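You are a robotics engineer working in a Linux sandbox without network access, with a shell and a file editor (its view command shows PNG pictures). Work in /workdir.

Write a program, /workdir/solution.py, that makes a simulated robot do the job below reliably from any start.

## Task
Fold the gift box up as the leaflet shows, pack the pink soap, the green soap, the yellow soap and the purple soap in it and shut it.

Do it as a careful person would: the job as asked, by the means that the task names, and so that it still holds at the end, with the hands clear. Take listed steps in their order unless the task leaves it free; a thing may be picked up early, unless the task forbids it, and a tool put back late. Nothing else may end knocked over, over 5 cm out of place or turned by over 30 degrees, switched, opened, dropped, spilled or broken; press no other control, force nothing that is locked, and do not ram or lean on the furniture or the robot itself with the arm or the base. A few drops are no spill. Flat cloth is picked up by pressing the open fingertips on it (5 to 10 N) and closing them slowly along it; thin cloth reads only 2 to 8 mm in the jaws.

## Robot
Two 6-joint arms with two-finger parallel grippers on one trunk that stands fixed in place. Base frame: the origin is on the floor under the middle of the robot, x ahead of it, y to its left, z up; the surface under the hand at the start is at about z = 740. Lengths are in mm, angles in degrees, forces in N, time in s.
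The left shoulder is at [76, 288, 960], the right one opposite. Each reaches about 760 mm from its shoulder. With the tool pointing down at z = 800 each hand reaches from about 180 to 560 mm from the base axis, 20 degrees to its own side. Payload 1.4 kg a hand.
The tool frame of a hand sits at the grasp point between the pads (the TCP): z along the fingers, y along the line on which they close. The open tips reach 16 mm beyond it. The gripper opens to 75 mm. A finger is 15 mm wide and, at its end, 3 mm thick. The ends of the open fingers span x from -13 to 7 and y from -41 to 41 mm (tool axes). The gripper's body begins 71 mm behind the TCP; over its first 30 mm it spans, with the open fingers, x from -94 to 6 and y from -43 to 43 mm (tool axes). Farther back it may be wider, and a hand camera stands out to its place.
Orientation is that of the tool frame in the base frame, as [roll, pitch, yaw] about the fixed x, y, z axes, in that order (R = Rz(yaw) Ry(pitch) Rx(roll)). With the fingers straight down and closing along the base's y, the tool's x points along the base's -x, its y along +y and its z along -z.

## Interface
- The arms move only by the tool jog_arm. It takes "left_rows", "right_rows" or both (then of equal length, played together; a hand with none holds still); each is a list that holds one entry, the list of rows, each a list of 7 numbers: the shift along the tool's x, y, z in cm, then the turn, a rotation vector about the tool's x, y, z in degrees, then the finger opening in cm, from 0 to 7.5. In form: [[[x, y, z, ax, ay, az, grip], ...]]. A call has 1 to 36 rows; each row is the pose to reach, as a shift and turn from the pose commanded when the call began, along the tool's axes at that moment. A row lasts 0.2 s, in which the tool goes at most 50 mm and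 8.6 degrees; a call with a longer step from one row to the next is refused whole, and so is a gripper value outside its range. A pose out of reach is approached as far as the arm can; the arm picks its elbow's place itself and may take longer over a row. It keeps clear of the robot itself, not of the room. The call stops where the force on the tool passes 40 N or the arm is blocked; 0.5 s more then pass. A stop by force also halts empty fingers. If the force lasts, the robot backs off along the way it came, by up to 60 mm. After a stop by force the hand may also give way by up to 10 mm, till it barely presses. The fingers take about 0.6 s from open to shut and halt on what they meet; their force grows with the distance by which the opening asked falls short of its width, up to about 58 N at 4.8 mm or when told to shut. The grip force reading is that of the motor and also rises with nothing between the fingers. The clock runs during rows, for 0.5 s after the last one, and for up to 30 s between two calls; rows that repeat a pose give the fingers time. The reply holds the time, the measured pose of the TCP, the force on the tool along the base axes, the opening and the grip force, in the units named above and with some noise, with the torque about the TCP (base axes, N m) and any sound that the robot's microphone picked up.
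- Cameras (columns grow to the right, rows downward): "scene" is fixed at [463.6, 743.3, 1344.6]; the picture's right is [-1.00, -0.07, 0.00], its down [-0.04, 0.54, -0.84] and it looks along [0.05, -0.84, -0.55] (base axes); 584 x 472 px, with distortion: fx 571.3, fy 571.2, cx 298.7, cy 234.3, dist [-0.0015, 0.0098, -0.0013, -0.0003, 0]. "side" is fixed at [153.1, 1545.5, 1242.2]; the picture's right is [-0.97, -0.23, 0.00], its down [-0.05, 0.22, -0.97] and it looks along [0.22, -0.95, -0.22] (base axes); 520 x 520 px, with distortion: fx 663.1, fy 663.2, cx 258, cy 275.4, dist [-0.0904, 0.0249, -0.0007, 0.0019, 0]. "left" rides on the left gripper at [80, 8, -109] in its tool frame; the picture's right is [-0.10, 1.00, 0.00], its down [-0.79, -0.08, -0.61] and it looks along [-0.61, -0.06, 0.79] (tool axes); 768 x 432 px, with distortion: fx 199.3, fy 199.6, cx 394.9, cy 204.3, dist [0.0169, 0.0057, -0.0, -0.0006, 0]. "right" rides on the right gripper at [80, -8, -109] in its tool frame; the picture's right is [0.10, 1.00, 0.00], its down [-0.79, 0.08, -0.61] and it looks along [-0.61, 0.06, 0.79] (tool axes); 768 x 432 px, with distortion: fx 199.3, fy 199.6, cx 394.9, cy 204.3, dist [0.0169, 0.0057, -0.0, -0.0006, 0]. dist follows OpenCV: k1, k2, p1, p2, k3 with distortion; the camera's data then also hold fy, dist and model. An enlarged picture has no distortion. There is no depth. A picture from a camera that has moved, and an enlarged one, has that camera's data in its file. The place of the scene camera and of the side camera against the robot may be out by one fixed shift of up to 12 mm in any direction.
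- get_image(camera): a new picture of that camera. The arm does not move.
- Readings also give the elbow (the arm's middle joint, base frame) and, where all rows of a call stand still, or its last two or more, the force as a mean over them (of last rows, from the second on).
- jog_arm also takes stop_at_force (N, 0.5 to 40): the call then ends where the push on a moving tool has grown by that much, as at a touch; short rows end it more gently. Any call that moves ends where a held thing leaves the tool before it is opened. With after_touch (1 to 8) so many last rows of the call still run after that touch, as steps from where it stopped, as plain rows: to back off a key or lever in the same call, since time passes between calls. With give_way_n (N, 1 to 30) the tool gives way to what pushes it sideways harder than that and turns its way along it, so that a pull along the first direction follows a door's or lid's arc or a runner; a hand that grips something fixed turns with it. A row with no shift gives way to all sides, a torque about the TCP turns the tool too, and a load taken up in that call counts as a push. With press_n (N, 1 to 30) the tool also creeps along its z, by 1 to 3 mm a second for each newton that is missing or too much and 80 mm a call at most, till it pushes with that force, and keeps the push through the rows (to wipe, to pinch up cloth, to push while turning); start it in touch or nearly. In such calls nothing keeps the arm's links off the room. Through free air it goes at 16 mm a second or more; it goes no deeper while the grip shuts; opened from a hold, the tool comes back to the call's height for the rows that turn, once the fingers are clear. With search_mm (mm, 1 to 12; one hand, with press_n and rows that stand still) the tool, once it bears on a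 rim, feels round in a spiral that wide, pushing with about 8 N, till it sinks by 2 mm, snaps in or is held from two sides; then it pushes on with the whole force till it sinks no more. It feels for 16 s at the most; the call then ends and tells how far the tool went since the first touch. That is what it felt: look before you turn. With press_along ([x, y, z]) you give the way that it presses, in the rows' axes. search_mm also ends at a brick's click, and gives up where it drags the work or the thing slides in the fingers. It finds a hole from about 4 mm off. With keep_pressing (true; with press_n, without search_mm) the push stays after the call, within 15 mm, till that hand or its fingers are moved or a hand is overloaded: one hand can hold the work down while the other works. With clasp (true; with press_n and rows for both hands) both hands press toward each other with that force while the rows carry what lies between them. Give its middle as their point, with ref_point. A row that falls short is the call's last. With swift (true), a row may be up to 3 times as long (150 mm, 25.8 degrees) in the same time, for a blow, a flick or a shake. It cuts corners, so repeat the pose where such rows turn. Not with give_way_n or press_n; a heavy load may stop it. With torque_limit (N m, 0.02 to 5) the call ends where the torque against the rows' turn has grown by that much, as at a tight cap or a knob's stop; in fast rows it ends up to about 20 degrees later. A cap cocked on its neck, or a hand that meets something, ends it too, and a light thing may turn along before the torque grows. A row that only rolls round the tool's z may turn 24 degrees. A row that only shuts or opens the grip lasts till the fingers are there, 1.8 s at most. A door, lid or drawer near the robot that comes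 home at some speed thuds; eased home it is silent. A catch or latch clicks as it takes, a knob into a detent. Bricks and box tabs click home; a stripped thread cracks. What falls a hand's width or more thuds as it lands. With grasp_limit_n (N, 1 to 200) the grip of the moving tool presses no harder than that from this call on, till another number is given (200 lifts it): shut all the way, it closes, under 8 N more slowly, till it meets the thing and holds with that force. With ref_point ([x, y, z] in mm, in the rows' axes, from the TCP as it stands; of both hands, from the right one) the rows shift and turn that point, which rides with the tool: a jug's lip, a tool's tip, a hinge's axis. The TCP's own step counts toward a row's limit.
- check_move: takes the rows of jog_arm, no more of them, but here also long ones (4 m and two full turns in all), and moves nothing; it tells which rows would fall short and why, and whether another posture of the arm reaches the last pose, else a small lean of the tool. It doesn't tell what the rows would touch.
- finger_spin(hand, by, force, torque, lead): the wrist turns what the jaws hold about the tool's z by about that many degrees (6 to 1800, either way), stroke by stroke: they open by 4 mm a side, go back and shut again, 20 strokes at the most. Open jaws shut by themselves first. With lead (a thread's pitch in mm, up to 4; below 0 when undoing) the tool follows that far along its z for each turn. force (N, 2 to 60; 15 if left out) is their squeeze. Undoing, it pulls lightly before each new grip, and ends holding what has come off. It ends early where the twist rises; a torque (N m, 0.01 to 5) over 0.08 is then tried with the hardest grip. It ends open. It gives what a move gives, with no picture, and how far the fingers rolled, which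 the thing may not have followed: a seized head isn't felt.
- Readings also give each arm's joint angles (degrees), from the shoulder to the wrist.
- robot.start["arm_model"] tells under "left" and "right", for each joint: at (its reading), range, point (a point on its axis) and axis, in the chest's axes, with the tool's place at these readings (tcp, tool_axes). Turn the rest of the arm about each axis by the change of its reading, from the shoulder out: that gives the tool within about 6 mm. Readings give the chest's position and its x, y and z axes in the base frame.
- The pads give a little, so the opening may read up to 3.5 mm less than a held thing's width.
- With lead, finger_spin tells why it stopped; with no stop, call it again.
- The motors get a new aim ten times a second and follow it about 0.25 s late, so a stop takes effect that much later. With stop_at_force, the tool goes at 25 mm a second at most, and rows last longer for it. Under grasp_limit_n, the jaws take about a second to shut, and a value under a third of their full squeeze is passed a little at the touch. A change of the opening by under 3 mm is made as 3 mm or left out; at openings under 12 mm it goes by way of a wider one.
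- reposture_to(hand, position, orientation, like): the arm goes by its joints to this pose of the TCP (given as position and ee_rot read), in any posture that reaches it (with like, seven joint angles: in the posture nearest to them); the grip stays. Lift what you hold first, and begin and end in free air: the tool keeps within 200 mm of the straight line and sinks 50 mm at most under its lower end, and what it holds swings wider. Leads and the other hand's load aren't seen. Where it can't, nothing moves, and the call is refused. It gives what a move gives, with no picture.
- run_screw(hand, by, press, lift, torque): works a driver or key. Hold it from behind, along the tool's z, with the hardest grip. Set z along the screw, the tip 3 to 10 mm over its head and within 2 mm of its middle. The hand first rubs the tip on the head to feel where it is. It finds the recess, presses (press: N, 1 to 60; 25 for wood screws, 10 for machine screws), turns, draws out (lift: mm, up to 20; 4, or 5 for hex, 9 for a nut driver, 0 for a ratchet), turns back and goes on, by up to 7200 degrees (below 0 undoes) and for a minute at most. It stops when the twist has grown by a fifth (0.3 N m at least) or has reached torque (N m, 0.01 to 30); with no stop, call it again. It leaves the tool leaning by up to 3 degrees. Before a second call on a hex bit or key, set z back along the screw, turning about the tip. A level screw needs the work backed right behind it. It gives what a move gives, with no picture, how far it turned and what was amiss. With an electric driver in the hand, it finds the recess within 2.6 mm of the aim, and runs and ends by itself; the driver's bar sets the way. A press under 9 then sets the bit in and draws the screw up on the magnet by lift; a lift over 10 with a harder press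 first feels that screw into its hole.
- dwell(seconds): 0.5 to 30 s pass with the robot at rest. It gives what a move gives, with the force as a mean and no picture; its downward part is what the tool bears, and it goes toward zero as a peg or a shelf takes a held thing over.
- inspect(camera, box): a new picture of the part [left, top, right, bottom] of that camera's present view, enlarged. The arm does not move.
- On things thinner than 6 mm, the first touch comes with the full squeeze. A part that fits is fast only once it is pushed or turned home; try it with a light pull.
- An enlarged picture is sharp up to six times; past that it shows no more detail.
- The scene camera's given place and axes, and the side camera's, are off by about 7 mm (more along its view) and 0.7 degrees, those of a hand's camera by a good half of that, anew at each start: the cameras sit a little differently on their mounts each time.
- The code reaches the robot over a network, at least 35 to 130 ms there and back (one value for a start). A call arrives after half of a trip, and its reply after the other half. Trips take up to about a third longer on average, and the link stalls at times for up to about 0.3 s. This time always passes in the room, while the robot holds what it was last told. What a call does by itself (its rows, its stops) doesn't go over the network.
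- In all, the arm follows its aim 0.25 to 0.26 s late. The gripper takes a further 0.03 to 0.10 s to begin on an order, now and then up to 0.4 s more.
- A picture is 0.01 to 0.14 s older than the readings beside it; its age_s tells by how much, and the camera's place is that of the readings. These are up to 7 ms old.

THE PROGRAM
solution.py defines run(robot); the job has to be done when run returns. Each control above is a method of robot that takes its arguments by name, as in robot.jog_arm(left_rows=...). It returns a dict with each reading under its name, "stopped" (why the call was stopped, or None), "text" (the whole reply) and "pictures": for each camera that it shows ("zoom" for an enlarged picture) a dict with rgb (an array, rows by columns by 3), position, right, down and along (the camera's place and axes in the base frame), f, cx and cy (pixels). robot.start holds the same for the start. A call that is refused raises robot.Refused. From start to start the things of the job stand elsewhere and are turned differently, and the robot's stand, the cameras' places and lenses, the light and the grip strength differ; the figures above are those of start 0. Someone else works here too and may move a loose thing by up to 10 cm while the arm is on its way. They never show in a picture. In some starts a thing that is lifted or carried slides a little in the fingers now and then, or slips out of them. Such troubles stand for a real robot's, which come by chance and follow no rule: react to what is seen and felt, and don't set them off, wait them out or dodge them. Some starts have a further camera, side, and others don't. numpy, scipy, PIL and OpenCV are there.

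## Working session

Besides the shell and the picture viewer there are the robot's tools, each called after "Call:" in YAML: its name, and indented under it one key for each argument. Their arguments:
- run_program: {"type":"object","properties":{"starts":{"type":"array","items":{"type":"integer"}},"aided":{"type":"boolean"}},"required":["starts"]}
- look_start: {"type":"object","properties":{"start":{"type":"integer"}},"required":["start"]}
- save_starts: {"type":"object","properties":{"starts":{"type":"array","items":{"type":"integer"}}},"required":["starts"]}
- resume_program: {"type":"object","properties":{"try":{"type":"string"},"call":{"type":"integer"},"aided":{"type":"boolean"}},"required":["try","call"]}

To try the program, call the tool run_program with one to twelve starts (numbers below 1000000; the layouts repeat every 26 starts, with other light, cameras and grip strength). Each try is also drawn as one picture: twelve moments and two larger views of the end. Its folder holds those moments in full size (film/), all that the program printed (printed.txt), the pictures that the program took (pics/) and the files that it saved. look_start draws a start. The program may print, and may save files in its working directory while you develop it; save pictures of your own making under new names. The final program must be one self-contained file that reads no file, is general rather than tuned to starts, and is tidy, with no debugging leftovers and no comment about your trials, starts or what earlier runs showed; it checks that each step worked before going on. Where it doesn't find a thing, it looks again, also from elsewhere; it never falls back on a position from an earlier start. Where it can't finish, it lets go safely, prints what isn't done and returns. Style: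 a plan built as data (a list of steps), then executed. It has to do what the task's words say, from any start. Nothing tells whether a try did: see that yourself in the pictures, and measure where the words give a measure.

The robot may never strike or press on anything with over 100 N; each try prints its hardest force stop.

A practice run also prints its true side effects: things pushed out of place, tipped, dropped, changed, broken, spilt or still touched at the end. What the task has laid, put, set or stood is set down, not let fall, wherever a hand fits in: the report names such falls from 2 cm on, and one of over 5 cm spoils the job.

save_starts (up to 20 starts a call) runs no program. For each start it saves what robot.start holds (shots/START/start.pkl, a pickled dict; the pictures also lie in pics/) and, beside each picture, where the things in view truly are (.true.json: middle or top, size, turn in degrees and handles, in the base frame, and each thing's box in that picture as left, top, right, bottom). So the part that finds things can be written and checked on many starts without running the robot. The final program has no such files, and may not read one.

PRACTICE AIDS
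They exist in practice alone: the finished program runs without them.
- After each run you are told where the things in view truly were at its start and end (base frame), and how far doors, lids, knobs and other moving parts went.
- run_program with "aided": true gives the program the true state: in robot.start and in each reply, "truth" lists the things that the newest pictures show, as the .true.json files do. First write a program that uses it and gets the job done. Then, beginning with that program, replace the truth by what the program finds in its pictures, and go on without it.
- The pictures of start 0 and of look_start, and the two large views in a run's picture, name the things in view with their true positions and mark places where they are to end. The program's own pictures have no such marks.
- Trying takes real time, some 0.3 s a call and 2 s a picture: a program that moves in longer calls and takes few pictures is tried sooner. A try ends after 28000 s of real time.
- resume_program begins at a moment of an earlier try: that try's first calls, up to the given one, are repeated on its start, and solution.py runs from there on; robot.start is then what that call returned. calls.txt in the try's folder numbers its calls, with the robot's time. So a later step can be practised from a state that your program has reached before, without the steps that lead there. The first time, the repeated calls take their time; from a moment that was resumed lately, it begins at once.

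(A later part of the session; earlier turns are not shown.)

```bash
cd /workdir && cat dev/two.py dev/prim.py
```

```text
OTHER={'left':'right','right':'left'}
def balls(h,w):
    q=ik(h,w.tcp,w.R)
    if q is None: return None
    P=chain(h,q)[0];g=w.g/2
    T=[(x,s*(y+k*g),z,r) for s in(-1,1) for x,y,z,r,k in((0,1,8,8,1),(-11,3,-12,17,1),(-24,7,-38,27,1),(-68,8,-66,24,1),(-14,8,-66,22,1),(-72,30,-84,22,0),(-14,30,-84,22,0))]
    T=np.array(T+[(-44,0,-120,40),(-44,0,-166,42),(80,0,-109,30),(30,0,-115,22)])
    arm=[(*(P[i]+(P[i+1]-P[i])*t),r) for i,r,n in((3,42,2),(2,38,5),(1,42,4)) for t in np.arange(n)/n]
    return np.vstack([np.c_[T[:,:3]@w.R.T+w.tcp,T[:,3]],arm])
def apart(A,B):
    if A is None or B is None: return -99.
    return (np.linalg.norm(A[:,None,:3]-B[None,:,:3],axis=2)-A[:,None,3]-B[None,:,3]).min()
def tilted(az,a,spin):
    """axes of a hand whose top leans by a toward azimuth az; spin = azimuth of the closing line before leaning"""
    return rv(np.array([-cs(az)[1],cs(az)[0],0])*a)@axes(-UP,[*cs(spin),0])
NIB=np.array([(x,s*(2.5+.18*d),-d) for d in range(0,48,3) for s in(-1,1) for x in(-6-.85*d,6)])
def touch(A,panel,uv,R,off=0.,g=0):
    """closed hand whose tip is by the point uv of a panel's outer face, just touching the panel"""
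    Q,t=fold(A)[panel];V=NIB@R.T@Q;on=inside(PANELS[panel][3],V[:,:2]+uv);on[:4]=True;k=np.flatnonzero(on)[V[on,2].argmax()]
    w=Wp(t+Q@[*uv,-1.4-off-V[k,2]],R,g);w.at_uv=V[k,:2]+uv;return w
def score(b,h,way,other=None):
    ws=b.W(h,way,1);m=min(20,*[fit(h,w) for w in ws])
    if other is not None and m>0: m=min(m,*[apart(balls(h,w),other)/1.5 for w in ws])
    return m
def hold(b,h,pt,az,leans=(15,25,35),P=17,spins=range(0,360,30)):
    o=max((score(b,h,[Wp(pt,tilted(az+d,a,s),0)])-.2*abs(a-25)-.05*abs(d),d,a,s) for d in(-40,-20,0,20,40) if len(leans)>1 or d==0 for a in leans for s in spins);print('  hold',o)
    w=Wp([*pt[:2],2.8],tilted(az+o[1],o[2],o[3]),0);w.p[2]+=-(NIB[:4]@w.R.T)[:,2].min();b.flip[h]=1
    b.travel(h,w.but(p=w.p+UP*70));b.run(h,[w.but(p=w.p+UP*8),w,w.but(F=-UP*P)],step=15);b.st('hold',h,[])
def unhold(b,h):
    w=b.relax(h);b.send({h:[w.but(F=ZERO),w.but(F=ZERO,p=w.p+UP*80)]},step=25)
def ear2(b,h,n,end=152):
    sg=1 if n[-1]=='+' else -1;fb=-1 if n[0]=='f' else 1;sd='side'+n[-1];a0=b.A[n];oth=balls(OTHER[h],b.aim[OTHER[h]]);far=112 if fb<0 else 108
    def way(R,k):
        T=lambda a,s=None,**kw:touch({**b.A,n:a,sd:s or np.interp(a,[0,10,90,150],[b.A[sd],84,82,76])},n,(sg*np.interp(a,[30,120],[104,114]),fb*np.interp(a,[0,70],[far,100])),R,**kw)
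        return [T(a0,off=10)]+[T(a) for a in np.linspace(a0,end,k)],T
    def value(R):
        ws,T=way(R,4);lev=lambda u:(abs(u[0])-86.5)/(abs(u[1])-58)
        return score(b,h,ws,oth)-25*max(lev(T(5,87).at_uv),lev(T(25,87).at_uv))-8*lev(T(end).at_uv)
    o=max((value(tilted(az,a,s))-.1*a,az,a,s) for a in(12,24) for az in range(0,360,45) for s in range(0,360,45))
    ws,T=way(tilted(*o[1:]),14);b.flip[h]=1;print('  ear',o,T(5,87).at_uv,T(25,87).at_uv,T(end).at_uv)
    b.travel(h,ws[0].but(p=ws[0].p+UP*50));b.run(h,ws[:3],step=5);b.st('begun',h,[n,sd]);b.run(h,ws[3:]);b.wait(3);b.st('swept',h,[n,sd])
    back=[T(a) for a in np.linspace(end,80,8)];b.run(h,back+[back[-1].but(p=back[-1].p+UP*45)]);b.r.get_image(camera='scene');b.wait(.5);b.st('off',h,[n,sd])
def nudge(b,h,sg):
    n='side+' if sg>0 else 'side-';oth=balls(OTHER[h],b.aim[OTHER[h]])
    def way(R): return [touch({n:b.A[n]},n,(sg*120,10),R,off=10),touch({n:93},n,(sg*120,10),R).but(F=[-sg*3,0,0]),touch({n:70},n,(sg*120,10),R,off=6)]
    o=max((score(b,h,way(tilted(az,a,s)),oth)-.1*a,az,a,s) for a in(0,12,24) for az in range(0,360,45) for s in range(0,360,45));ws=way(tilted(*o[1:]));b.flip[h]=1
    b.travel(h,ws[0].but(p=ws[0].p+UP*45));b.run(h,ws[:2],step=6);b.st('pushed',h,[n]);b.run(h,[ws[2],ws[2].but(p=ws[2].p+UP*45)],step=8);b.st('off',h,[n])
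def roll(b,h,sg,x,yg=20):
    o=OTHER[h];only=['front','top','inner','side+','side-','fear+','fear-']
    def ang(f,a): t=min(max(a/2,a-11),90);return dict(front=f,top=t,inner=a-t)
    def Rr(l,t,f): return tilted(-90,l,90+f*90)@rv([0,t,0])
    def ways(t,f):
        def T(fr,a,l,F): return touch(ang(fr,a),'inner',(x,-146),Rr(l,t,f)).but(F=F*fold(ang(fr,a))['inner'][0][:,2])
        w=T(12,12,40,0);low=[w.but(p=[x,-183,10]),w.but(p=[x,-153,9]),w.but(p=[x,-149,14],F=[0,1,1])]
        up=[T(*v) for v in((20,20,40,2.5),(30,21,38,2.5),(40,22,35,2.5),(50,22,32,2.5),(60,22,30,2.5),(70,22,30,2.5),(80,22,30,3),(91,24,30,5.5))]
        sgn=np.sign(w.R[1,1]);over=[]
        for a,l,more in((40,30,15),(65,28,15),(90,25,18),(105,20,6),(120,15,0),(135,10,-3),(150,5,-3),(165,2,-4),(180,0,-4)):
            Q,p=fold(ang(90,a))['inner'];P=p+Q@[x,-146,-1.4];g=(P[1]+63)/cs(l)[0];F=7*Q[:,2]
            if a<80: g=45
            if a>100: F=np.array([0,0,-7.])
            over.append(Wp(P,Rr(l,t,f),g+more,(0,sgn*(g+max(0,more))/2,16),F))
        return low,up,over
    take_side(b,o,sg,yg,tilts=(-30,));G=side_grip(b,*b.hold,0);oth=balls(o,b.aim[o])
    m=max((score(b,h,sum(ways(t,f),[]),oth)-.2*abs(t),t,f) for t in range(-30,31,10) for f in(0,2));print('roll',m)
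    low,up,over=ways(*m[1:]);b.flip[h]=1
    def note(t,snap=1):
        if snap: b.snap((0,-50,35),110);b.r.get_image(camera=h)
        b.wait(.5);b.st(t,h,only)
    b.run(o,[G.but(p=G.p+UP*38)]);b.travel(h,low[0].but(p=low[0].p+UP*40));b.run(h,low[:2]);note('under',0)
    b.send({o:b.W(o,[G,G.but(F=-UP*20)]),h:b.W(h,low[2:])},step=8);note('down',0)
    b.run(h,up,step=8);note('up');b.mark('up')
    b.run(h,over[:1],step=8);note('open',0);b.run(h,over[1:3],step=8,grasp_limit_n=25);note('90')
    b.run(h,over[3:5],step=4);note('120',0);b.run(h,over[5:7],step=4);note('150');b.run(h,over[7:],step=4);note('180')
    w=over[-1];b.run(h,[w.but(g=0)]*3,grasp_limit_n=45);note('shut',0)
    w=b.relax(h,TIP);b.send({h:[w.but(g=30,F=ZERO)]},grasp_limit_n=200);note('opened',0);b.send({h:[w.but(g=30,F=ZERO,p=w.p-w.R[:,2]*45)]},step=25);let_go(b,o);note('off')
def crease(b,h,panel,pt,out,L,over=165,P=22,r=28):
    out=np.array(out,float);pt=np.array(pt,float);a0=b.A[panel];e=max(L*cs(a0)[0],0)+1.4;d=min(68-e,L+16);A=pt-out*d+UP*2.8
    def W(ph):
        c,s=cs(ph);x,z=d+r*c+1.4*s,r*s-1.4*c-1.4;g=np.hypot(x,z);return lean(A,out,np.degrees(np.arctan2(z,x)),g,-1,P,g-2,3)
    arc=[W(ph) for ph in np.linspace(115,over,5)]
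    b.pick(h,[lean(A,out,0,75,-1)]+arc);b.travel(h,lean(A+UP*(L+15),out,0,75,-1))
    b.run(h,[lean(A+UP*6,out,0,75,-1),lean(A,out,0,75,-1),lean(A,out,0,75,-1,P)],step=10)
    b.run(h,[lean(A,out,8,d+8,-1,P,d+6,3)]+arc,grasp_limit_n=16,step=6);b.wait(3);b.st('creased',h,[panel])
    f=b.flip[h];w=b.relax(h,(0,-f*b.last[h+'_finger_gap']/2,16));A=b.B.T@(w.p-b.c);A[2]=2.8
    b.run(h,[lean(A,out,20,75,-1,P*.6)],grasp_limit_n=200,step=4);b.run(h,[lean(A,out,20,75,-1),lean(A+UP*65,out,10,75,-1)],step=25);b.look();b.st('off',h,[panel])
class Local:
    """rows in a frame of their own, which can be tied to where the hand has got to"""
    def __init__(s,b,h): s.b,s.h,s.c,s.B,s.f=b,h,b.c,b.B,b.flip[h]
    def run(s,way,**k): s.b.send({s.h:[w.moved(s.c,s.B,s.f) for w in way]},**k)
    def tie(s,w,turn=True):
        v=w.moved(ZERO,np.eye(3),s.f);p,R=s.b.true(s.h);B=R@v.R.T if turn else s.B;c=p+R@v.at-B@v.p
        d=(s.B.T@(c+B@w.p-s.c-s.B@w.p),s.B.T@logr(B@s.B.T));s.c,s.B=c,B;a=s.b.aim[s.h];s.b.aim[s.h]=a.but(p=p+R@v.at,at=v.at,R=B@v.R if turn else a.R);return d
def pinch3(b,h,panel,pt,out,L,P=26,S=16,X=6,end=22,over=160):
    out=np.array(out,float);pt=np.array(pt,float);only=[panel];a0=b.A[panel];e=max(L*cs(a0)[0],0)+1.4*cs(a0)[1];z0=L*cs(a0)[1];a1=-2.1
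    def W(d,a,g,P=0,Po=0,cmd=None,X=0,up=0): return lean(pt-out*d+UP*(2.8+up),out,a,g,-1,P+Po,cmd,X).but(T=np.cross(out*g,-UP*Po)/1000)
    def arc(ph,r=28):
        c,s=cs(ph);x,z=d+r*c+1.4*s,r*s-1.4*c-1.4;g=np.hypot(x,z);return W(d,np.degrees(np.arctan2(z,x)),g,P*.8,0,g-2,X/2)
    d=min(75-e-6,L+16);b.pick2(h,[W(d,a,75,P,0,None,X) for a in(a1,end)]);b.travel(h,W(d,a1,75,up=z0+15));m=Local(b,h)
    m.run([W(d,a1,75,up=6),W(d,a1,75),W(d,a1,75,9,9)],step=10);m.tie(W(d,a1,75))
    if a0<40:
        m.run([W(d,a1,75,P,3)]+[W(d,a1,72,P,3,60,X)]*3,grasp_limit_n=S+2);g=min(75,b.last[h+'_finger_gap']+1.5);d=g-e;m.tie(W(d,a1,g),False);b.st(' squeezed',h,only)
        def gap(a): c,s=cs(a);return d*c+np.sqrt(max(0,L*L-(z0+d*s+1.4)**2))
        m.run([W(d,a,gap(a),P,0,gap(a)-15,X) for a in np.linspace(0,end,12)],grasp_limit_n=S)
        if a0>14: g=(d+4)/cs(end)[0];m.run([W(d,end,g,P,0,g-2,X)],step=4)
    else:
        m.run([W(d,8,d+8,P*.8,0,d+6,X/2)]+[arc(ph) for ph in np.linspace(115,over,5)],grasp_limit_n=16,step=6);end=20
    b.wait(3);b.st(' held',h,only);g=b.last[h+'_finger_gap'];m.tie(W(d,end,g),False)
    m.run([W(d,end,75,P*.6)],grasp_limit_n=200,step=4);m.tie(W(d,end,75),False);m.run([W(d,end,75),W(d,end/2,75,up=65)],step=25);b.look();b.st('off',h,only)

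def pick2(s,h,way):
    def lag(w): q=ik(h,w.tcp,w.R);return np.linalg.norm(chain(h,q+s.load(h,w)*(1/STIFF+GIVE))[2]-w.tcp)
    sc={f:min(min(fit(h,w),15) for w in s.W(h,way,f)) for f in(1,-1)};lg={f:max(lag(w) for w in s.W(h,way,f)) if sc[f]>0 else 999 for f in sc};s.flip[h]=max(sc,key=lambda f:sc[f]-max(lg[f],90)/3);print('   flips',sc,lg)
Dev.pick2=pick2
def wall_grip(t,g,back=0,F=ZERO): z=np.array([cs(t)[1],0,-cs(t)[0]]);return Wp(np.array([0,-58.3,20])-z*back,axes(z,[0,1,0]),g,TIP,F)
def back_up(b,h,o):
    only=['back','lid','flap','bear+','bear-']
    _,b.flip[o],t=max((min(20,*[fit(o,w) for w in b.W(o,[wall_grip(t,0,k) for k in(0,50)],f)])-.2*abs(t),f,t) for f in(1,-1) for t in range(-30,31,10));print('wall',_,b.flip[o],t)
    b.travel(o,wall_grip(t,35,50));b.run(o,[wall_grip(t,35)]);b.run(o,[wall_grip(t,0)]*4,grasp_limit_n=45);G=wall_grip(t,0);oth=balls(o,b.aim[o]);b.st('took',o,only)
    def ways(t,f):
        Rr=lambda l:tilted(90,l,90+f*90)@rv([0,t,0])
        def T(bk,ld,s,l,F): A=dict(back=bk,lid=ld);return touch(A,'lid',(0,109.6+s),Rr(l)).but(F=F*fold(A)['lid'][0][:,2])
        w=T(10,5,95,40,0);low=[w.but(p=[0,250,10]),w.but(p=[0,206,10]),w.but(p=[0,203,16],F=[0,-1,1])]
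        return low,[T(*v) for v in((14,9,92,40,1.5),(24,12,88,40,1.5),(36,14,80,40,2),(50,15,62,40,2),(64,15,42,40,2.5),(76,15,32,40,3),(86,16,28,40,3.5))]
    m=max((score(b,h,sum(ways(t,f),[]),oth)-.2*abs(t),t,f) for t in range(-30,31,10) for f in(0,2));print('back',m);low,up=ways(*m[1:]);b.flip[h]=1
    Q=rv([14,0,0]);c=np.array([0,-63,0.]);b.run(o,[G.moved(c-Q@c+UP*3,Q)]);b.st('tipped',o,only);b.snap((0,100,40),170)
    b.travel(h,low[0].but(p=low[0].p+UP*70));b.run(h,low[:2]);b.send({o:b.W(o,[G,G.but(F=-UP*10)]),h:b.W(h,low[2:])},step=8);b.st('down',h,only)
    b.run(h,up[:3],step=8);b.st('half',h,only);b.snap((0,100,40),170);b.run(h,up[3:],step=8);b.wait(3);b.st('up',h,only);b.snap((0,60,60),170)
    b.run(h,[up[-2].but(F=ZERO),up[-3].but(F=ZERO),up[-3].but(F=ZERO,p=up[-3].p+[0,90,0])],step=10);let_go(b,o);b.look();b.st('off',h,only);b.snap((0,60,60),170)
def carry(b,o,goal):
    c,B=np.r_[goal[:2],740],rot([0,0,goal[2]])
    _,b.flip[o],t=max((min(20,*[fit(o,w) for w in b.W(o,[wall_grip(t,0,k) for k in(0,50)],f)+[wall_grip(t,0,k).moved(c,B,f) for k in(0,50)]])-.2*abs(t),f,t) for f in(1,-1) for t in range(-30,31,10));print('carry',_,b.flip[o],t)
    b.travel(o,wall_grip(t,35,50));b.run(o,[wall_grip(t,35)]);b.run(o,[wall_grip(t,0)]*4,grasp_limit_n=45)
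    b.send({o:[wall_grip(t,0).moved(c,B,b.flip[o])]});let_go(b,o);b.look();b.st('moved',o)

def shut(b,h,o):
    only=['back','lid','flap','wing+','wing-']
    m=max((score(b,o,[Wp([0,-58.5,52],tilted(-90,40,90+f*90)@rv([0,t,0]),0)])-.2*abs(t),t,f) for t in range(-30,31,10) for f in(0,2));print('holder',m);b.flip[o]=1
    H=Wp([0,-59.5,52],tilted(-90,40,90+m[2]*90)@rv([0,m[1],0]),0);b.travel(o,H.but(p=H.p+UP*25));b.run(o,[H,H.but(F=[0,2,-12])]);b.st('hold',o,only);oth=balls(o,b.aim[o])
    def ways(t,f):
        Rr=lambda l:tilted(90,l,90+f*90)@rv([0,t,0])
        def T(bk,ld,s,l,F,off=0): A=dict(back=bk,lid=ld);return touch(A,'lid',(0,109.6+s),Rr(l),off).but(F=F*fold(A)['lid'][0][:,2])
        return [T(45,8,75,45,0,15)]+[T(*v) for v in((55,15,75,45,1),(70,26,75,40,1.5),(84,40,75,35,2),(89,54,75,30,2.5),(90,64,75,25,3),(90,72,75,20,3),(90,80,78,20,3),(90,90,80,20,4))]
    m=max((score(b,h,ways(t,f),oth)-.2*abs(t),t,f) for t in range(-30,31,10) for f in(0,2));print('shut',m);ws=ways(*m[1:]);b.flip[h]=1
    def note(t): b.snap((0,0,55),120);b.r.get_image(camera='scene');b.wait(.5);b.st(t,h,only)
    b.send({h:b.W(h,[ws[0].but(p=ws[0].p+[0,50,0]),ws[0]])});b.run(h,ws[1:5],step=8);note('54');b.mark('half')
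    for w in ws[5:]: b.run(h,[w],step=4);note('on')
    unhold(b,o);w=ws[-1];b.run(h,[w.but(p=w.p+[0,-22,0]),w.but(p=w.p+[0,-22,0],F=-UP*15)]);b.wait(3);note('pressed');unhold(b,h);b.wait(5);note('off')
def shut2(b,h,o):
    only=['back','lid','flap','wing+','wing-']
    def note(t): b.snap((0,0,55),120);b.r.get_image(camera=o);b.wait(.5);b.st(t,h,only);b.st(t,o,[])
    Ro=lambda l,t,f:tilted(-90,l,90+f*90)@rv([0,t,0])
    def P(el,fl,r,F,R,off=0): A=dict(back=90,lid=90-el,flap=fl);return touch(A,'flap',(0,222.6+r),R,off).but(F=F*fold(A)['flap'][0][:,2])
    def push(R): return [P(32,57,25,0,R,12),P(32,62,25,1,R),P(30,80,25,3.5,R),P(27,95,25,6,R),P(23,104,25,7,R),P(16,103,25,7,R)]
    m=max((score(b,o,[Wp([0,-58.5,52],Ro(40,t,f),0)]+push(Ro(45,t,f)))-.2*abs(t),t,f) for t in range(-30,31,10) for f in(0,2));print('holder',m);b.flip[o]=1
    H=Wp([0,-59.5,52],Ro(40,*m[1:]),0);ps=push(Ro(45,*m[1:]));b.travel(o,H.but(p=H.p+UP*25));b.run(o,[H,H.but(F=[0,2,-12])]);oth=balls(o,b.aim[o])
    def ways(t,f):
        Rr=lambda l:tilted(90,l,90+f*90)@rv([0,t,0]);sg=np.sign(Rr(0)[1,1])
        def T(bk,ld,s,l,F,off=0): Q,p=fold(dict(back=bk,lid=ld))['lid'];return Wp(p+Q@[0,109.6+s,-1.4-off],Rr(l),70,(0,-sg*36,16),F*Q[:,2])
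        def S(el,Fy=0,Fz=0):
            l=np.interp(el,[0,16,24,32],[15,30,37,43]);p=np.array([0,65,34.]);w=Wp(p,Rr(l),70,(0,sg*35,16),[0,-Fy,-Fz]);return w.but(T=np.cross(w.R@[0,-sg*70,0],[0,0,-Fz])/1000)
        return [T(45,8,58,55,0,15)]+[T(*v) for v in((55,14,58,52,1),(70,24,58,48,2),(84,36,58,45,3),(89,48,58,43,3))]+[S(32,1,3.5)],S
    m=max((score(b,h,ways(t,f)[0],oth)-.2*abs(t),t,f) for t in range(-30,31,10) for f in(0,2));print('shut',m);ws,S=ways(*m[1:]);b.flip[h]=1
    b.send({h:b.W(h,[ws[0].but(p=ws[0].p+[0,30,0]),ws[0]])});b.run(h,ws[1:],step=8);note('32');b.mark('half')
    b.run(o,[H,H.but(p=H.p+[0,-35,4]),ps[0].but(p=ps[0].p+[0,-40,0]),ps[0]]);note('free')
    for w,el in zip(ps[1:],(32,31,29,25,18)):
        b.send({o:b.W(o,[w]),h:b.W(h,[S(el,-w.F[1]*-1,1.5)])},step=5);note('push')
    w=ps[-1];b.send({o:b.W(o,[w.but(F=ZERO,p=w.p+[0,-4,3]),w.but(F=ZERO,p=w.p+[0,-50,40])]),h:b.W(h,[S(16,0,3),S(15,0,4)])},step=8);note('out')
    b.run(h,[S(7,0,6),S(0,0,9)],step=4);note('home');w=b.relax(h);b.send({h:[w.but(F=ZERO,T=ZERO),w.but(F=ZERO,T=ZERO,p=w.p+[0,10,20]),w.but(F=ZERO,T=ZERO,p=w.p+[0,120,90])]});b.wait(10);note('off')
def lean(pt,out,a,g,side=0,P=0,cmd=None,X=0):
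    """hand closing along `out`, top leaning inward by a; pt is the inner (side=-1), outer (+1) or middle fingertip"""
    c,s=cs(a);out=np.asarray(out,float);return Wp(pt,axes(out*s-UP*c,out*c+UP*s),g if cmd is None else cmd,(0,side*g/2,16),-UP*P-out*X)
def pinch(b,h,panel,pt,out,L,P=22,end=24,fine=0,a0=None,only=None,over=139,k=1.,full=21):
    out=np.array(out,float);pt=np.array(pt,float);a0=b.A[panel] if a0 is None else a0;e=max(L*cs(a0)[0],0)+1.4*cs(a0)[1];z=L*cs(a0)[1];g=75;only=only or [panel]
    a1=-4 if z<5 else 0;A=pt+out*(e+4-g)+UP*2.8
    b.pick(h,[lean(A,out,a,g,-1) for a in(a1,end)]);b.travel(h,lean(A+UP*(z+15),out,a1,g,-1));c,B=b.c,b.B
    def run(way,**k): b.send({h:[w.moved(c,B,b.flip[h]) for w in way]},**k)
    def note(t):
        if fine: b.st(t,h,only)
        if fine>1: b.snap(pt+out*e,45)
    run([lean(A+UP*6,out,a1,g,-1),lean(A,out,a1,g,-1),lean(A,out,a1,g,-1,P)],step=10)
    if a0<45:
        run([lean(A,out,a1,71,-1,P,60,5*k)]*3,grasp_limit_n=13*k);note(' squeeze');g=min(75,b.last[h+'_finger_gap']+1)
    else: g=71
    d=g-e;th0=np.degrees(np.arctan2(z,g))
    def gap(a):
        th=np.radians(th0+max(0,a-max(a1,-2)));D=d*np.cos(th)+np.sqrt(max(0,L*L-(d*np.sin(th))**2));return np.sqrt(D*D-z*z)
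    g1=(d+.5)/(cs(end)[0]-cs(end)[1]*cs(over)[0]/cs(over)[1])
    if a0<45:
        for a,S in((9,12),(17,10),(end,9)):
            run([lean(A,out,a,gap(a),-1,P,gap(a)-13,7*k)],grasp_limit_n=S*k,turn=4);note(' lean %.0f %.0f'%(a,gap(a)))
    else:
        run([lean(A,out,6,d+8,-1,P,d+4,5*k)],grasp_limit_n=14*k,step=8);note(' upright')
    a=end
    if a0>full: run([lean(A,out,a,g1,-1,P,max(1,g1-8),7*k)],grasp_limit_n=14*k,step=6)
    b.wait(3);b.st('leaned',h,only)
    f=b.flip[h];w=b.relax(h,(0,-f*b.last[h+'_finger_gap']/2,16));A=B.T@(w.p-c)
    run([lean(A,out,a,75,-1,P*.6)],grasp_limit_n=200,step=4);b.relax(h)
    A=B.T@(b.aim[h].p-c);A[2]=2.8;run([lean(A,out,a,75,-1),lean(A+UP*65,out,a/2,75,-1)],step=25);b.look();b.st('off',h,only)
def park(b,h):
    s=-SIDE[h];b.travel(h,Wp([330,s*430,950],axes(-UP,[0,1,0]),75),world=True)
def side_grip(b,sg,y,t,g,a=88,**k):
    n='side+' if sg>0 else 'side-';return held(b,n,(sg*112,y),(-sg*cs(t)[0],cs(t)[1]),g,**k,**{n:a})
def take_side(b,h,sg,y=0,goal=None,tilts=range(-30,31,10)):
    def sc(f,t):
        ws=[side_grip(b,sg,y,t,0,back=k) for k in(0,45)];ww=b.W(h,ws,f)+([w.moved(np.r_[goal[:2],740],rot([0,0,goal[2]]),f) for w in ws] if goal else [])
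        return min(30,*[fit(h,w) for w in ww])-.3*abs(t)
    m,b.flip[h],t=max((sc(f,t),f,t) for f in(1,-1) for t in tilts);print('  take',m,t)
    a=b.A['side+' if sg>0 else 'side-'];b.travel(h,side_grip(b,sg,y,t,35,a,back=45));b.run(h,[side_grip(b,sg,y,t,35,a)]);b.run(h,[side_grip(b,sg,y,t,0,a)]*4+[side_grip(b,sg,y,t,0)],grasp_limit_n=45);b.hold=(sg,y,t);b.st('took',h)
def let_go(b,h):
    w=b.relax(h);b.send({h:[w.but(F=ZERO,g=0)]});w=b.relax(h);b.send({h:[w.but(g=30)]},grasp_limit_n=200);b.send({h:[w.but(g=30,p=w.p-w.R[:,2]*50)]},step=25)
def move_box(b,h,sg,goal,y=0):
    take_side(b,h,sg,y,goal);w=side_grip(b,*b.hold,0)
    b.send({h:[w.moved(np.r_[goal[:2],740],rot([0,0,goal[2]]),b.flip[h])]});let_go(b,h);b.st('moved',h)
def held(b,panel,uv,dz,g,back=0,shift=0,F=ZERO,**ang):
    R,t=fold({**b.A,**ang})[panel];z=R@unit([*dz,0]);return Wp(t+R@[*uv,shift]-z*back,axes(z,R[:,2]),g,TIP,F)
def best(b,h,gen,opts):
    sc=[(min(fit(h,w) for w in b.W(h,gen(o),f))-abs(o)*.3,f,o) for o in opts for f in(1,-1)];m,b.flip[h],o=max(sc);print('   best',max(sc));return o
def ear(b,h,n,P=6):
    sg=1 if n[-1]=='+' else -1;fb=-1 if n[0]=='f' else 1;sd='side'+n[-1];a0=b.A[n]
    def H(t,a,g,**k):
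        w=held(b,n,(sg*110,fb*86),(-sg*cs(t)[0],fb*cs(t)[1]),g,**k,**{n:a,sd:84});return w.but(T=np.cross([sg*86.5,-fb*45,0]-w.p,w.F)/1000)
    opts=[]
    for f in(1,-1):
      for t in range(-30,31,10):
        for a1 in(a0,a0+12,a0+24):
            if fit(h,b.W(h,[H(t,a1,0,back=40)],f)[0])<6: continue
            a=a1
            while a<152 and fit(h,b.W(h,[H(t,a+4,0)],f)[0])>6: a+=4
            opts.append((min(a,152)-.2*abs(t)-.1*(a1-a0),f,t,a1,min(a,152)))
    _,b.flip[h],t,a1,end=max(opts);print('  ear',max(opts));sh=-(a1-a0)*.5
    b.travel(h,H(t,a1,45,back=40,shift=sh));b.run(h,[H(t,a1,45,shift=sh)]);b.run(h,[H(t,a1,0)]*4,grasp_limit_n=55);b.run(h,[H(t,a1,0,F=-UP*P),H(t,a1+20,0,F=-UP*P)]);b.st('grip',h,[n,sd]);y0=b.yaw
    b.run(h,[H(t,a,0,F=-UP*P) for a in np.linspace(a1+20,end,16)],turn=7);b.wait(3);b.st('turned',h,[n,sd]);a=max(a1,.66*(end-15))
    b.run(h,[H(t,x,0,F=-UP*P) for x in np.linspace(end,a,6)]+[H(t,a,0)],turn=7)
    b.run(h,[H(t,a,30)],grasp_limit_n=200);b.run(h,[H(t,a,30,back=45)],step=25);b.look();b.st('off',h,[n,sd])
    if abs(b.yaw-y0)>15: raise SystemExit
```

```bash
cd /workdir && cat dev/shut4.py dev/e9.py dev/e10.py dev/e11.py dev/e6.py dev/e7.py dev/e8.py dev/e5.py dev/mo.py
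```

```text
def shut4(b,h,o):
    only=['back','lid','flap']
    def note(t,z=1):
        if z: b.snap((0,0,55),120)
        b.r.get_image(camera='scene');b.wait(.5);b.st(t,h,only);b.st(t,o,['x'])
    Ro=lambda l,t,f:tilted(-90,l,90+f*90)@rv([0,t,0]);BK=87
    def P(el,fl,r,F,R,off=0): A=dict(back=BK,lid=180-BK-el,flap=fl);return touch(A,'flap',(0,222.6+r),R,off).but(F=F*fold(A)['flap'][0][:,2])
    def push(R): return [P(28,57,26,0,R,12),P(28,60,26,.5,R),P(28,80,26,3,R),P(27,103,27,5.5,R),P(21,101,25,5.8,R),P(14,99,21,6.5,R)]
    m=max((score(b,o,[Wp([0,-58.5,52],Ro(45,t,f),0)]+push(Ro(45,t,f)))-.2*abs(t),t,f) for t in range(-30,31,10) for f in(0,2));print('holder',m);b.flip[o]=1
    H=Wp([0,-58,52],Ro(45,*m[1:]),0);ps=push(Ro(45,*m[1:]));b.travel(o,H.but(p=H.p+UP*25));b.run(o,[H,H.but(F=[0,2,-12])]);oth=balls(o,b.aim[o])
    def ways(t,f):
        Rr=lambda l:tilted(90,l,90+f*90)@rv([0,t,0]);sg=np.sign(Rr(0)[1,1]);g=62
        def T(bk,ld,l,F,off=0): Q,p=fold(dict(back=bk,lid=ld))['lid'];return Wp(p+Q@[0,109.6+g+11,-1.4-off],Rr(l),g,(0,-sg*(g/2+1.2),16),F*Q[:,2])
        def S(el,Fy,Fz,N):
            Q,p=fold(dict(back=BK,lid=180-BK-el))['lid'];return Wp(p+Q@[0,109.6+8.6,-1.4],Rr(el),g,(0,sg*(g/2+1.2),16),Q[:,2]*N-[0,Fy,Fz],np.cross(Q[:,1]*(g+2.4),Q[:,2]*N)/1000)
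        return [T(45,8,60,0,15)]+[T(*v) for v in((55,14,56,1),(70,24,48,1.7),(82,36,40,2),(BK,50,32,2.3),(BK,64,26,2.5))]+[S(28,0,3,2),S(28,0,9,1)],S
    m=max((score(b,h,ways(t,f)[0],oth)-1.*abs(t),t,f) for t in range(-30,31,10) for f in(0,2));print('shut',m);ws,S=ways(*m[1:]);b.flip[h]=1
    b.send({h:b.W(h,[ws[0].but(p=ws[0].p+[0,30,0]),ws[0]])});b.run(h,ws[1:],step=8);note('28');b.mark('half')
    b.run(o,[H,H.but(p=H.p+[0,-35,2]),ps[0].but(p=ps[0].p+[0,-25,-5]),ps[0]]);note('free',0)
    for w,el in zip(ps[1:],(28,28,27,21,14)):
        b.send({o:b.W(o,[w]),h:b.W(h,[S(el,w.F[1]*.6,9,1.5)])},step=5);note('push')
    w=ps[-1];b.send({o:b.W(o,[w.but(F=ZERO,p=w.p+[0,-4,1]),w.but(F=ZERO,p=w.p+[0,-50,30])]),h:b.W(h,[S(13,0,9,3),S(13,0,9,3)])},step=8);note('out')
    b.run(h,[S(6,0,6,5),S(0,0,4,7)],step=4,turn=2);b.wait(3);note('home');w=b.relax(h);b.send({h:[w.but(F=ZERO,T=ZERO),w.but(F=ZERO,T=ZERO,p=w.p+[0,0,20]),w.but(F=ZERO,T=ZERO,p=w.p+[0,120,110])]});note('off',0);b.wait(20);note('late')
def run(robot):
    b=Dev(robot);shut4(b,'left','right')
def run(robot):
    b=Dev(robot);h='left';park(b,h)
    for n,pt,out,k,goal in(('wing-',(-81.9,180,0),(-1,0,0),.9,88),('wing+',(81.9,180,0),(1,0,0),.9,88),('flap',(0,222.6,0),(0,1,0),1.1,45)):
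        if n=='wing+': carry(b,'left',(440,110,48))
        if n=='flap': carry(b,'left',(420,140,0));b.mark('wings')
        for i in range(5):
            if b.A[n]>=goal: break
            pinch3(b,h,n,pt,out,40.3,26*k,13*k if n!='flap' else 16.5,5*k,over=162)
    b.look();b.mark('flap')
    back_up(b,h,'right');b.mark('back');shut2(b,h,'right')
def run(robot):
    b=Dev(robot);h='left';only=['front','top','inner'];b.flip[h]=1
    o=max((score(b,h,[Wp([0,-56,52],tilted(90,5,s),0)]),s) for s in(0,180));R=tilted(90,5,o[1])
    for x in(0,):
        b.travel(h,Wp([x,-56,90],R,0));b.run(h,[Wp([x,-56,53],R,0)]);b.st('on',h,only)
        for P in(5,10,15,22):
            b.run(h,[Wp([x,-56,51],R,0,F=-UP*P)]);b.st('P%d'%P,h,only)
        print(b.last['text'])
        b.run(h,[Wp([x,-56,53],R,0),Wp([x,-56,100],R,0)]);b.st('off',h,only)
    b.look(h);b.snap((0,-55,20),90);b.wait(.5);b.mark('pressed')
def shut4(b,h,o):
    only=['back','lid','flap']
    def note(t,z=1):
        if z: b.snap((0,0,55),120)
        b.r.get_image(camera='scene');b.wait(.5);b.st(t,h,only);b.st(t,o,['x'])
    Ro=lambda l,t,f:tilted(-90,l,90+f*90)@rv([0,t,0]);BK=87
    def P(el,fl,r,F,R,off=0): A=dict(back=BK,lid=180-BK-el,flap=fl);return touch(A,'flap',(0,222.6+r),R,off).but(F=F*fold(A)['flap'][0][:,2])
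    def push(R): return [P(28,57,26,0,R,12),P(28,60,26,.5,R),P(28,80,26,3,R),P(27,103,27,5.5,R),P(21,101,25,5.8,R),P(14,99,21,6.5,R)]
    m=max((score(b,o,[Wp([0,-58.5,52],Ro(45,t,f),0)]+push(Ro(45,t,f)))-.2*abs(t),t,f) for t in range(-30,31,10) for f in(0,2));print('holder',m);b.flip[o]=1
    H=Wp([0,-58,52],Ro(45,*m[1:]),0);ps=push(Ro(45,*m[1:]));b.travel(o,H.but(p=H.p+UP*25));b.run(o,[H,H.but(F=[0,2,-12])]);oth=balls(o,b.aim[o])
    def ways(t,f):
        Rr=lambda l:tilted(90,l,90+f*90)@rv([0,t,0]);sg=np.sign(Rr(0)[1,1]);g=62
        def T(bk,ld,l,F,off=0): Q,p=fold(dict(back=bk,lid=ld))['lid'];return Wp(p+Q@[0,109.6+g+11,-1.4-off],Rr(l),g,(0,-sg*(g/2+1.2),16),F*Q[:,2])
        def S(el,Fy,Fz,N):
            Q,p=fold(dict(back=BK,lid=180-BK-el))['lid'];return Wp(p+Q@[0,109.6+8.6,-1.4],Rr(el),g,(0,sg*(g/2+1.2),16),Q[:,2]*N-[0,Fy,Fz],np.cross(Q[:,1]*(g+2.4),Q[:,2]*N)/1000)
        return [T(45,8,60,0,15)]+[T(*v) for v in((55,14,56,1),(70,24,48,1.7),(82,36,40,2),(BK,50,32,2.3),(BK,64,26,2.5))]+[S(28,0,3,2),S(28,0,9,1)],S
    m=max((score(b,h,ways(t,f)[0],oth)-1.*abs(t),t,f) for t in range(-30,31,10) for f in(0,2));print('shut',m);ws,S=ways(*m[1:]);b.flip[h]=1
    b.send({h:b.W(h,[ws[0].but(p=ws[0].p+[0,30,0]),ws[0]])});b.run(h,ws[1:],step=8);note('28');b.mark('half')
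    b.run(o,[H,H.but(p=H.p+[0,-35,2]),ps[0].but(p=ps[0].p+[0,-25,-5]),ps[0]]);note('free',0)
    for w,el in zip(ps[1:],(28,28,27,21,14)):
        b.send({o:b.W(o,[w]),h:b.W(h,[S(el,w.F[1]*.6,9,1.5)])},step=5);note('push')
    w=ps[-1];b.send({o:b.W(o,[w.but(F=ZERO,p=w.p+[0,-4,1]),w.but(F=ZERO,p=w.p+[0,-50,30])]),h:b.W(h,[S(13,0,9,3),S(13,0,9,3)])},step=8);note('out')
    b.run(h,[S(6,0,6,5),S(0,0,4,7)],step=4,turn=2);b.wait(3);note('home');w=b.relax(h);b.send({h:[w.but(F=ZERO,T=ZERO),w.but(F=ZERO,T=ZERO,p=w.p+[0,0,20]),w.but(F=ZERO,T=ZERO,p=w.p+[0,120,110])]});note('off',0);b.wait(20);note('late')
def run(robot):
    b=Dev(robot);shut4(b,'left','right')
def run(robot):
    b=Dev(robot);h='left'
    for sg,n in((-1,'side-'),(1,'side+')):
        for k in range(5):
            a=b.A[n]
            if a>38: break
            raise_(b,h,n,(sg*86.5,0,0),(sg,0,0),48.2,*((14,45,20) if a<4 else (7,35,36)))
        else: return
        b.mark('up'+n)
        crease_side(b,h,sg,148)
        b.mark(n)
    b.look()
def run(robot):
    b=Dev(robot);h='left';c0=b.c
    for sg,n in((-1,'side-'),(1,'side+')):
        for k in range(6):
            if b.A[n]>76: break
            pinch(b,h,n,(sg*86.5,0,0),(sg,0,0),48.2,fine=sg<0);b.look()
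            if np.linalg.norm(b.c-c0)>45: return
        b.mark(n)
    for n in('fear-','bear-','fear+','bear+'):
        for k in range(2):
            if b.A[n]<78: ear(b,h,n);b.look()
    b.mark('ears');b.snap()
def run(robot):
    b=Dev(robot);h='left';c0=b.c
    for goal,ns in(((385,160,-90),('bear-','bear+')),((450,160,-90),('fear-','fear+'))):
        if np.linalg.norm(b.c[:2]-goal[:2])>15: move_box(b,h,-1,goal);b.look()
        for n in ns:
            for k in range(2):
                if b.A[n]<78: ear(b,h,n);b.look()
    move_box(b,h,-1,(440,130,-90));b.look()
    b.mark('ears');b.snap()
    for k in range(4):
        a=b.A['top']+b.A['inner']
        if a>70: break
        pinch(b,h,'inner',(0,-115,0),(0,-1,0),48.5,P=25,a0=a,only=['front','top','inner'],k=1.4,over=150)
    b.mark('inner');b.snap()
def run(robot):
    b=Rt(robot);h='left'
    b.cmd=RES
    robot.get_image(camera='scene');b.last=robot.dwell(seconds=0.5)
    def lean(a): return frame([0,np.sin(np.radians(a)),-np.cos(np.radians(a))],[-1,0,0])
    def geo():
        c,yaw,_=boxpose(b.last['truth']);return c[0],c[1]+86.5
    x,y=geo()
    b.to(h,[x,y+75,790],lean(-35),0)
    b.to('right',[x,y-130,790],lean(35),0);b.to('right',[x,y-130,705],step=10);b.st('hold')
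    b.to(h,[x,y+70,740],step=10);b.st('low',h)
    b.to(h,[x,y+35,741],step=10);b.st('under',h)
    for a,t in [(45,.5),(60,.5),(60,10),(75,.5),(90,.5),(90,20),(105,.5),(120,.5),(135,.5),(150,.5),(150,20)]:
        A=np.radians(a);r=32;P=[[x,y+r*np.cos(u)+5*np.sin(u),741.4+r*np.sin(u)-5*np.cos(u)] for u in np.linspace(np.radians(20),A,6)]
        b.to(h,[(p,lean(-35+min(30,max(0,k*a/6-60)*.4))) for k,p in enumerate(P)],step=10);b.last=robot.dwell(seconds=t);b.st(f'in {a} {t}',h)
        b.to(h,[(p,lean(-35)) for p in P[::-1]]+[[x,y+60,750]],step=10);b.st('     back',h)
    b.last=robot.dwell(seconds=30);b.st('wait',h)
    robot.get_image(camera='scene')
OFF={'left':np.array([-0.25,1.14,-1.4,3.04,1.57,2.09]),'right':np.array([-0.18,0.18,-0.5,2.33,1.21,0.01])}
FLEX=np.array([0,0,-.1,.7,.6,0]);GIVE=np.array([.05,.05,.05,.7,.6,.5])
STIFF=np.radians([78,78,78,10.5,10.5,10.5])
BAND=np.array([.15,.45,.5,.35,.2,.2])
ZFIX={'left':0.,'right':3.}
UP=np.array([0,0,1.]);TIP=np.array([0,0,16.]);ZERO=np.zeros(3)
TN={'front wall':'front','wall top':'top','inner wall':'inner','back wall':'back','lid':'lid','lid flap':'flap','right side':'side+','left side':'side-','right front ear':'fear+','left front ear':'fear-','right back ear':'bear+','left back ear':'bear-','right lid wing':'wing+','left lid wing':'wing-'}
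def grav(h,q):
    P,A,p,R=chain(h,q)
    ms=[(1,(P[1]+P[2])/2,1.2),(2,(P[2]+P[3])/2,0.95),(3,P[3]*.3+P[4]*.7,0.45),(5,p+R@[-44,0,-110],0.9)]
    return np.array([sum(m*9.81*(np.cross(c-P[j],[0,0,-1])@A[j])/1000 for k,c,m in ms if k>=j) for j in range(6)])
def cs(a): return np.cos(np.radians(a)),np.sin(np.radians(a))
class Wp:
    """tool point `at` (tool axes) at place p, axes R, gap g, pushing with force F and torque T"""
    def __init__(s,p,R,g,at=TIP,F=ZERO,T=ZERO): s.p=np.array(p,float);s.R=R;s.g=g;s.at=np.array(at,float);s.F=np.array(F,float);s.T=np.array(T,float)
    @property
    def tcp(s): return s.p-s.R@s.at
    def but(s,**k): return Wp(**{**{n:getattr(s,n) for n in("p","R","g","at","F","T")},**k})
    def moved(s,c,B,flip=1):
        f=np.array([flip,flip,1.]);return Wp(c+B@s.p,B@s.R*f,s.g,s.at*f,B@s.F,B@s.T)
    def toward(s,o,t):
        m=lambda a,b:a+(b-a)*t
        return Wp(m(s.p,o.p),s.R@rv(logr(s.R.T@o.R)*t),m(s.g,o.g) if o.g else 0,m(s.at,o.at),m(s.F,o.F),m(s.T,o.T))
def axes(z,y):
    z=unit(z);y=np.asarray(y,float);y=unit(y-z*(y@z));return np.stack([np.cross(y,z),y,z],1)
HULL=np.array([(x,y,z) for x,w,z in((105,25,-85),(105,25,-135),(-94,55,-71),(8,55,-71),(-90,40,-200),(0,40,-200)) for y in(-w,w)])
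def fit(h,w):
    V=HULL@w.R.T+w.tcp;return min(margin(h,w.tcp,w.R),(V[:,0].min()-170)/2,V[:,2].min()-755)
class Dev(Rb):
    def __init__(s,robot):
        Rb.__init__(s,robot);s.A={n:0. for n in NAMES};s.flip={'left':1,'right':1}
        s.aim={h:Wp(*s.true(h),s.grip[h],ZERO) for h in s.cmd};s.way={h:np.zeros(6) for h in s.cmd}
        if RES: s.__dict__.update({k:v for k,v in RES.items() if k!='aim'});s.aim={h:Wp(**d) for h,d in RES['aim'].items()}
        s.look()
    def mark(s,name):
        print('== MARK',name,s.last['clock']);pickle.dump(dict(cmd=s.cmd,A=s.A,grip=s.grip,clock=s.last['clock'],flip=s.flip,way=s.way,aim={h:w.but().__dict__ for h,w in s.aim.items()}),open(f'mark_{name}.pkl','wb'))
    def load(s,h,w):
        q=ik(h,w.tcp,w.R);return jac(h,q,w.p).T@np.r_[w.F,w.T]
    def true(s,h):
        q=ik(h,*s.pose(h));tau=s.load(h,s.aim[h]) if hasattr(s,'aim') else 0
        p,R=chain(h,q+OFF[h]+FLEX*grav(h,q)-GIVE*tau)[2:];return p+R[:,2]*ZFIX[h],R
    def joints(s,h,w):
        q=ik(h,w.tcp-w.R[:,2]*ZFIX[h],w.R)
        if q is None or margin(h,w.tcp,w.R)<-3: print('UNREACHABLE',h,w.tcp,q);raise SystemExit
        return q-OFF[h]-FLEX*grav(h,q),s.load(h,w)
    def plan(s,h,way,step,turn):
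        out=[];a=s.aim[h];q0,_=s.joints(h,a)
        for w in way:
            n=max(1,int(np.ceil(max(np.linalg.norm(w.p-a.tcp-a.R@w.at)/step,np.linalg.norm(logr(a.R.T@w.R))/turn,np.linalg.norm(w.F-a.F)/7,abs(w.g-a.g)/step/1.2*(w.g>0)))))
            for k in range(1,n+1):
                v=a.toward(w,k/n);q,tau=s.joints(h,v);d=q-q0;q0=q
                s.way[h]=np.where(abs(d)>.03,np.sign(d),s.way[h])
                dq=tau*(1/STIFF+GIVE);pp,RR=chain(h,q+dq)[2:];dq*=min(1,CAP[0]/(1e-6+np.linalg.norm(pp-v.tcp)),CAP[1]/(1e-6+np.linalg.norm(logr(RR@v.R.T))))
                out.append((*chain(h,q+dq+BAND*.8*s.way[h])[2:],v.g))
            a=w
        s.aim[h]=a;return s.rows(h,out,step=45,turn=8)
    def send(s,ways,step=12,turn=5,**kw):
        s.play({h:s.plan(h,w,step,turn) for h,w in ways.items()},**kw);s.upd(False)
        if 'out of reach' in s.last['text']: raise SystemExit
        if s.last['stopped']: raise SystemExit
        if 0:
            for h in ways: s.aim[h]=s.aim[h].but(F=ZERO,T=ZERO);s.aim[h]=Wp(*s.true(h),s.grip[h],ZERO)
    def relax(s,h,at=None):
        p,R=s.true(h);a=s.aim[h];at=a.at if at is None else np.array(at,float);s.aim[h]=a.but(p=p+R@at,at=at,g=s.last[h+'_finger_gap']);return s.aim[h]
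    def W(s,h,way,flip=None): return [w.moved(s.c,s.B,flip or s.flip[h]) for w in way]
    def run(s,h,way,**kw): s.send({h:s.W(h,way)},**kw)
    def pick(s,h,way):
        sc={f:min(fit(h,w) for w in s.W(h,way,f)) for f in(1,-1)};s.flip[h]=max(sc,key=sc.get)
        if max(sc.values())<10: print('   flips',{k:round(float(v)) for k,v in sc.items()})
    def travel(s,h,w,high=110,world=False):
        if not world: w=s.W(h,[w])[0]
        def lifted(v):
            for z in np.arange(740+high,v.p[2],-5):
                u=v.but(p=np.r_[v.p[:2],z])
                if margin(h,u.tcp,u.R)>2: return u
            return v
        a=lifted(s.aim[h].but(F=ZERO,T=ZERO));b=lifted(w)
        q0,q1=ik(h,a.tcp,a.R),ik(h,b.tcp,b.R);mid=[]
        for k in range(1,7):
            q=q0+(q1-q0)*k/6
            while k<6 and chain(h,q)[2][2]<740+high+10: q[1]-=1
            mid.append(Wp(*chain(h,q)[2:],w.g,ZERO))
        s.send({h:[a]+mid+[w]},step=35,turn=7)
    def look(s,cam='scene'):
        s.r.get_image(camera=cam);s.last=s.r.dwell(seconds=.5);s.upd()
    def wait(s,t):
        s.last=s.r.dwell(seconds=t);s.upd(False)
    def snap(s,p=(0,0,20),r=150,cam='scene'):
        s.zoom(s.c+s.B@np.array(p,float),r,cam)
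    def upd(s,pose=True):
        for t in s.last['truth']:
            n=t['name'][9:]
            if n in TN: s.A[TN[n]]=t['now']
            if t['name']=='gift box':
                s.tc=np.array([*t['centre'][:2],740.]);s.tilt=t['tilt'];s.yaw=t['yaw']
                if pose: s.c=s.tc;s.B=rot([0,0,t['yaw']])
    def st(s,tag,h='left',only=None):
        p,R=s.true(h);w=s.aim[h];f=lambda v:'[%.0f %.0f %.0f]'%tuple(rot([0,0,-s.yaw])@v)
        print(tag,h[0],'at',f(p+R@w.at-s.tc),'lag',f(w.p-p-R@w.at),f(logr(w.R@R.T)),'F',f(-np.array(s.last[h+'_ft_force'])),'g',s.last[h+'_finger_gap'],'|',' '.join('%s=%.0f'%(n,a) for n,a in s.A.items() if (n in only if only else abs(a)>2.5)),'|','%.0f %.0f %.0f'%(*s.tc[:2],s.yaw),s.tilt or '')
CAP=[105,23]
```

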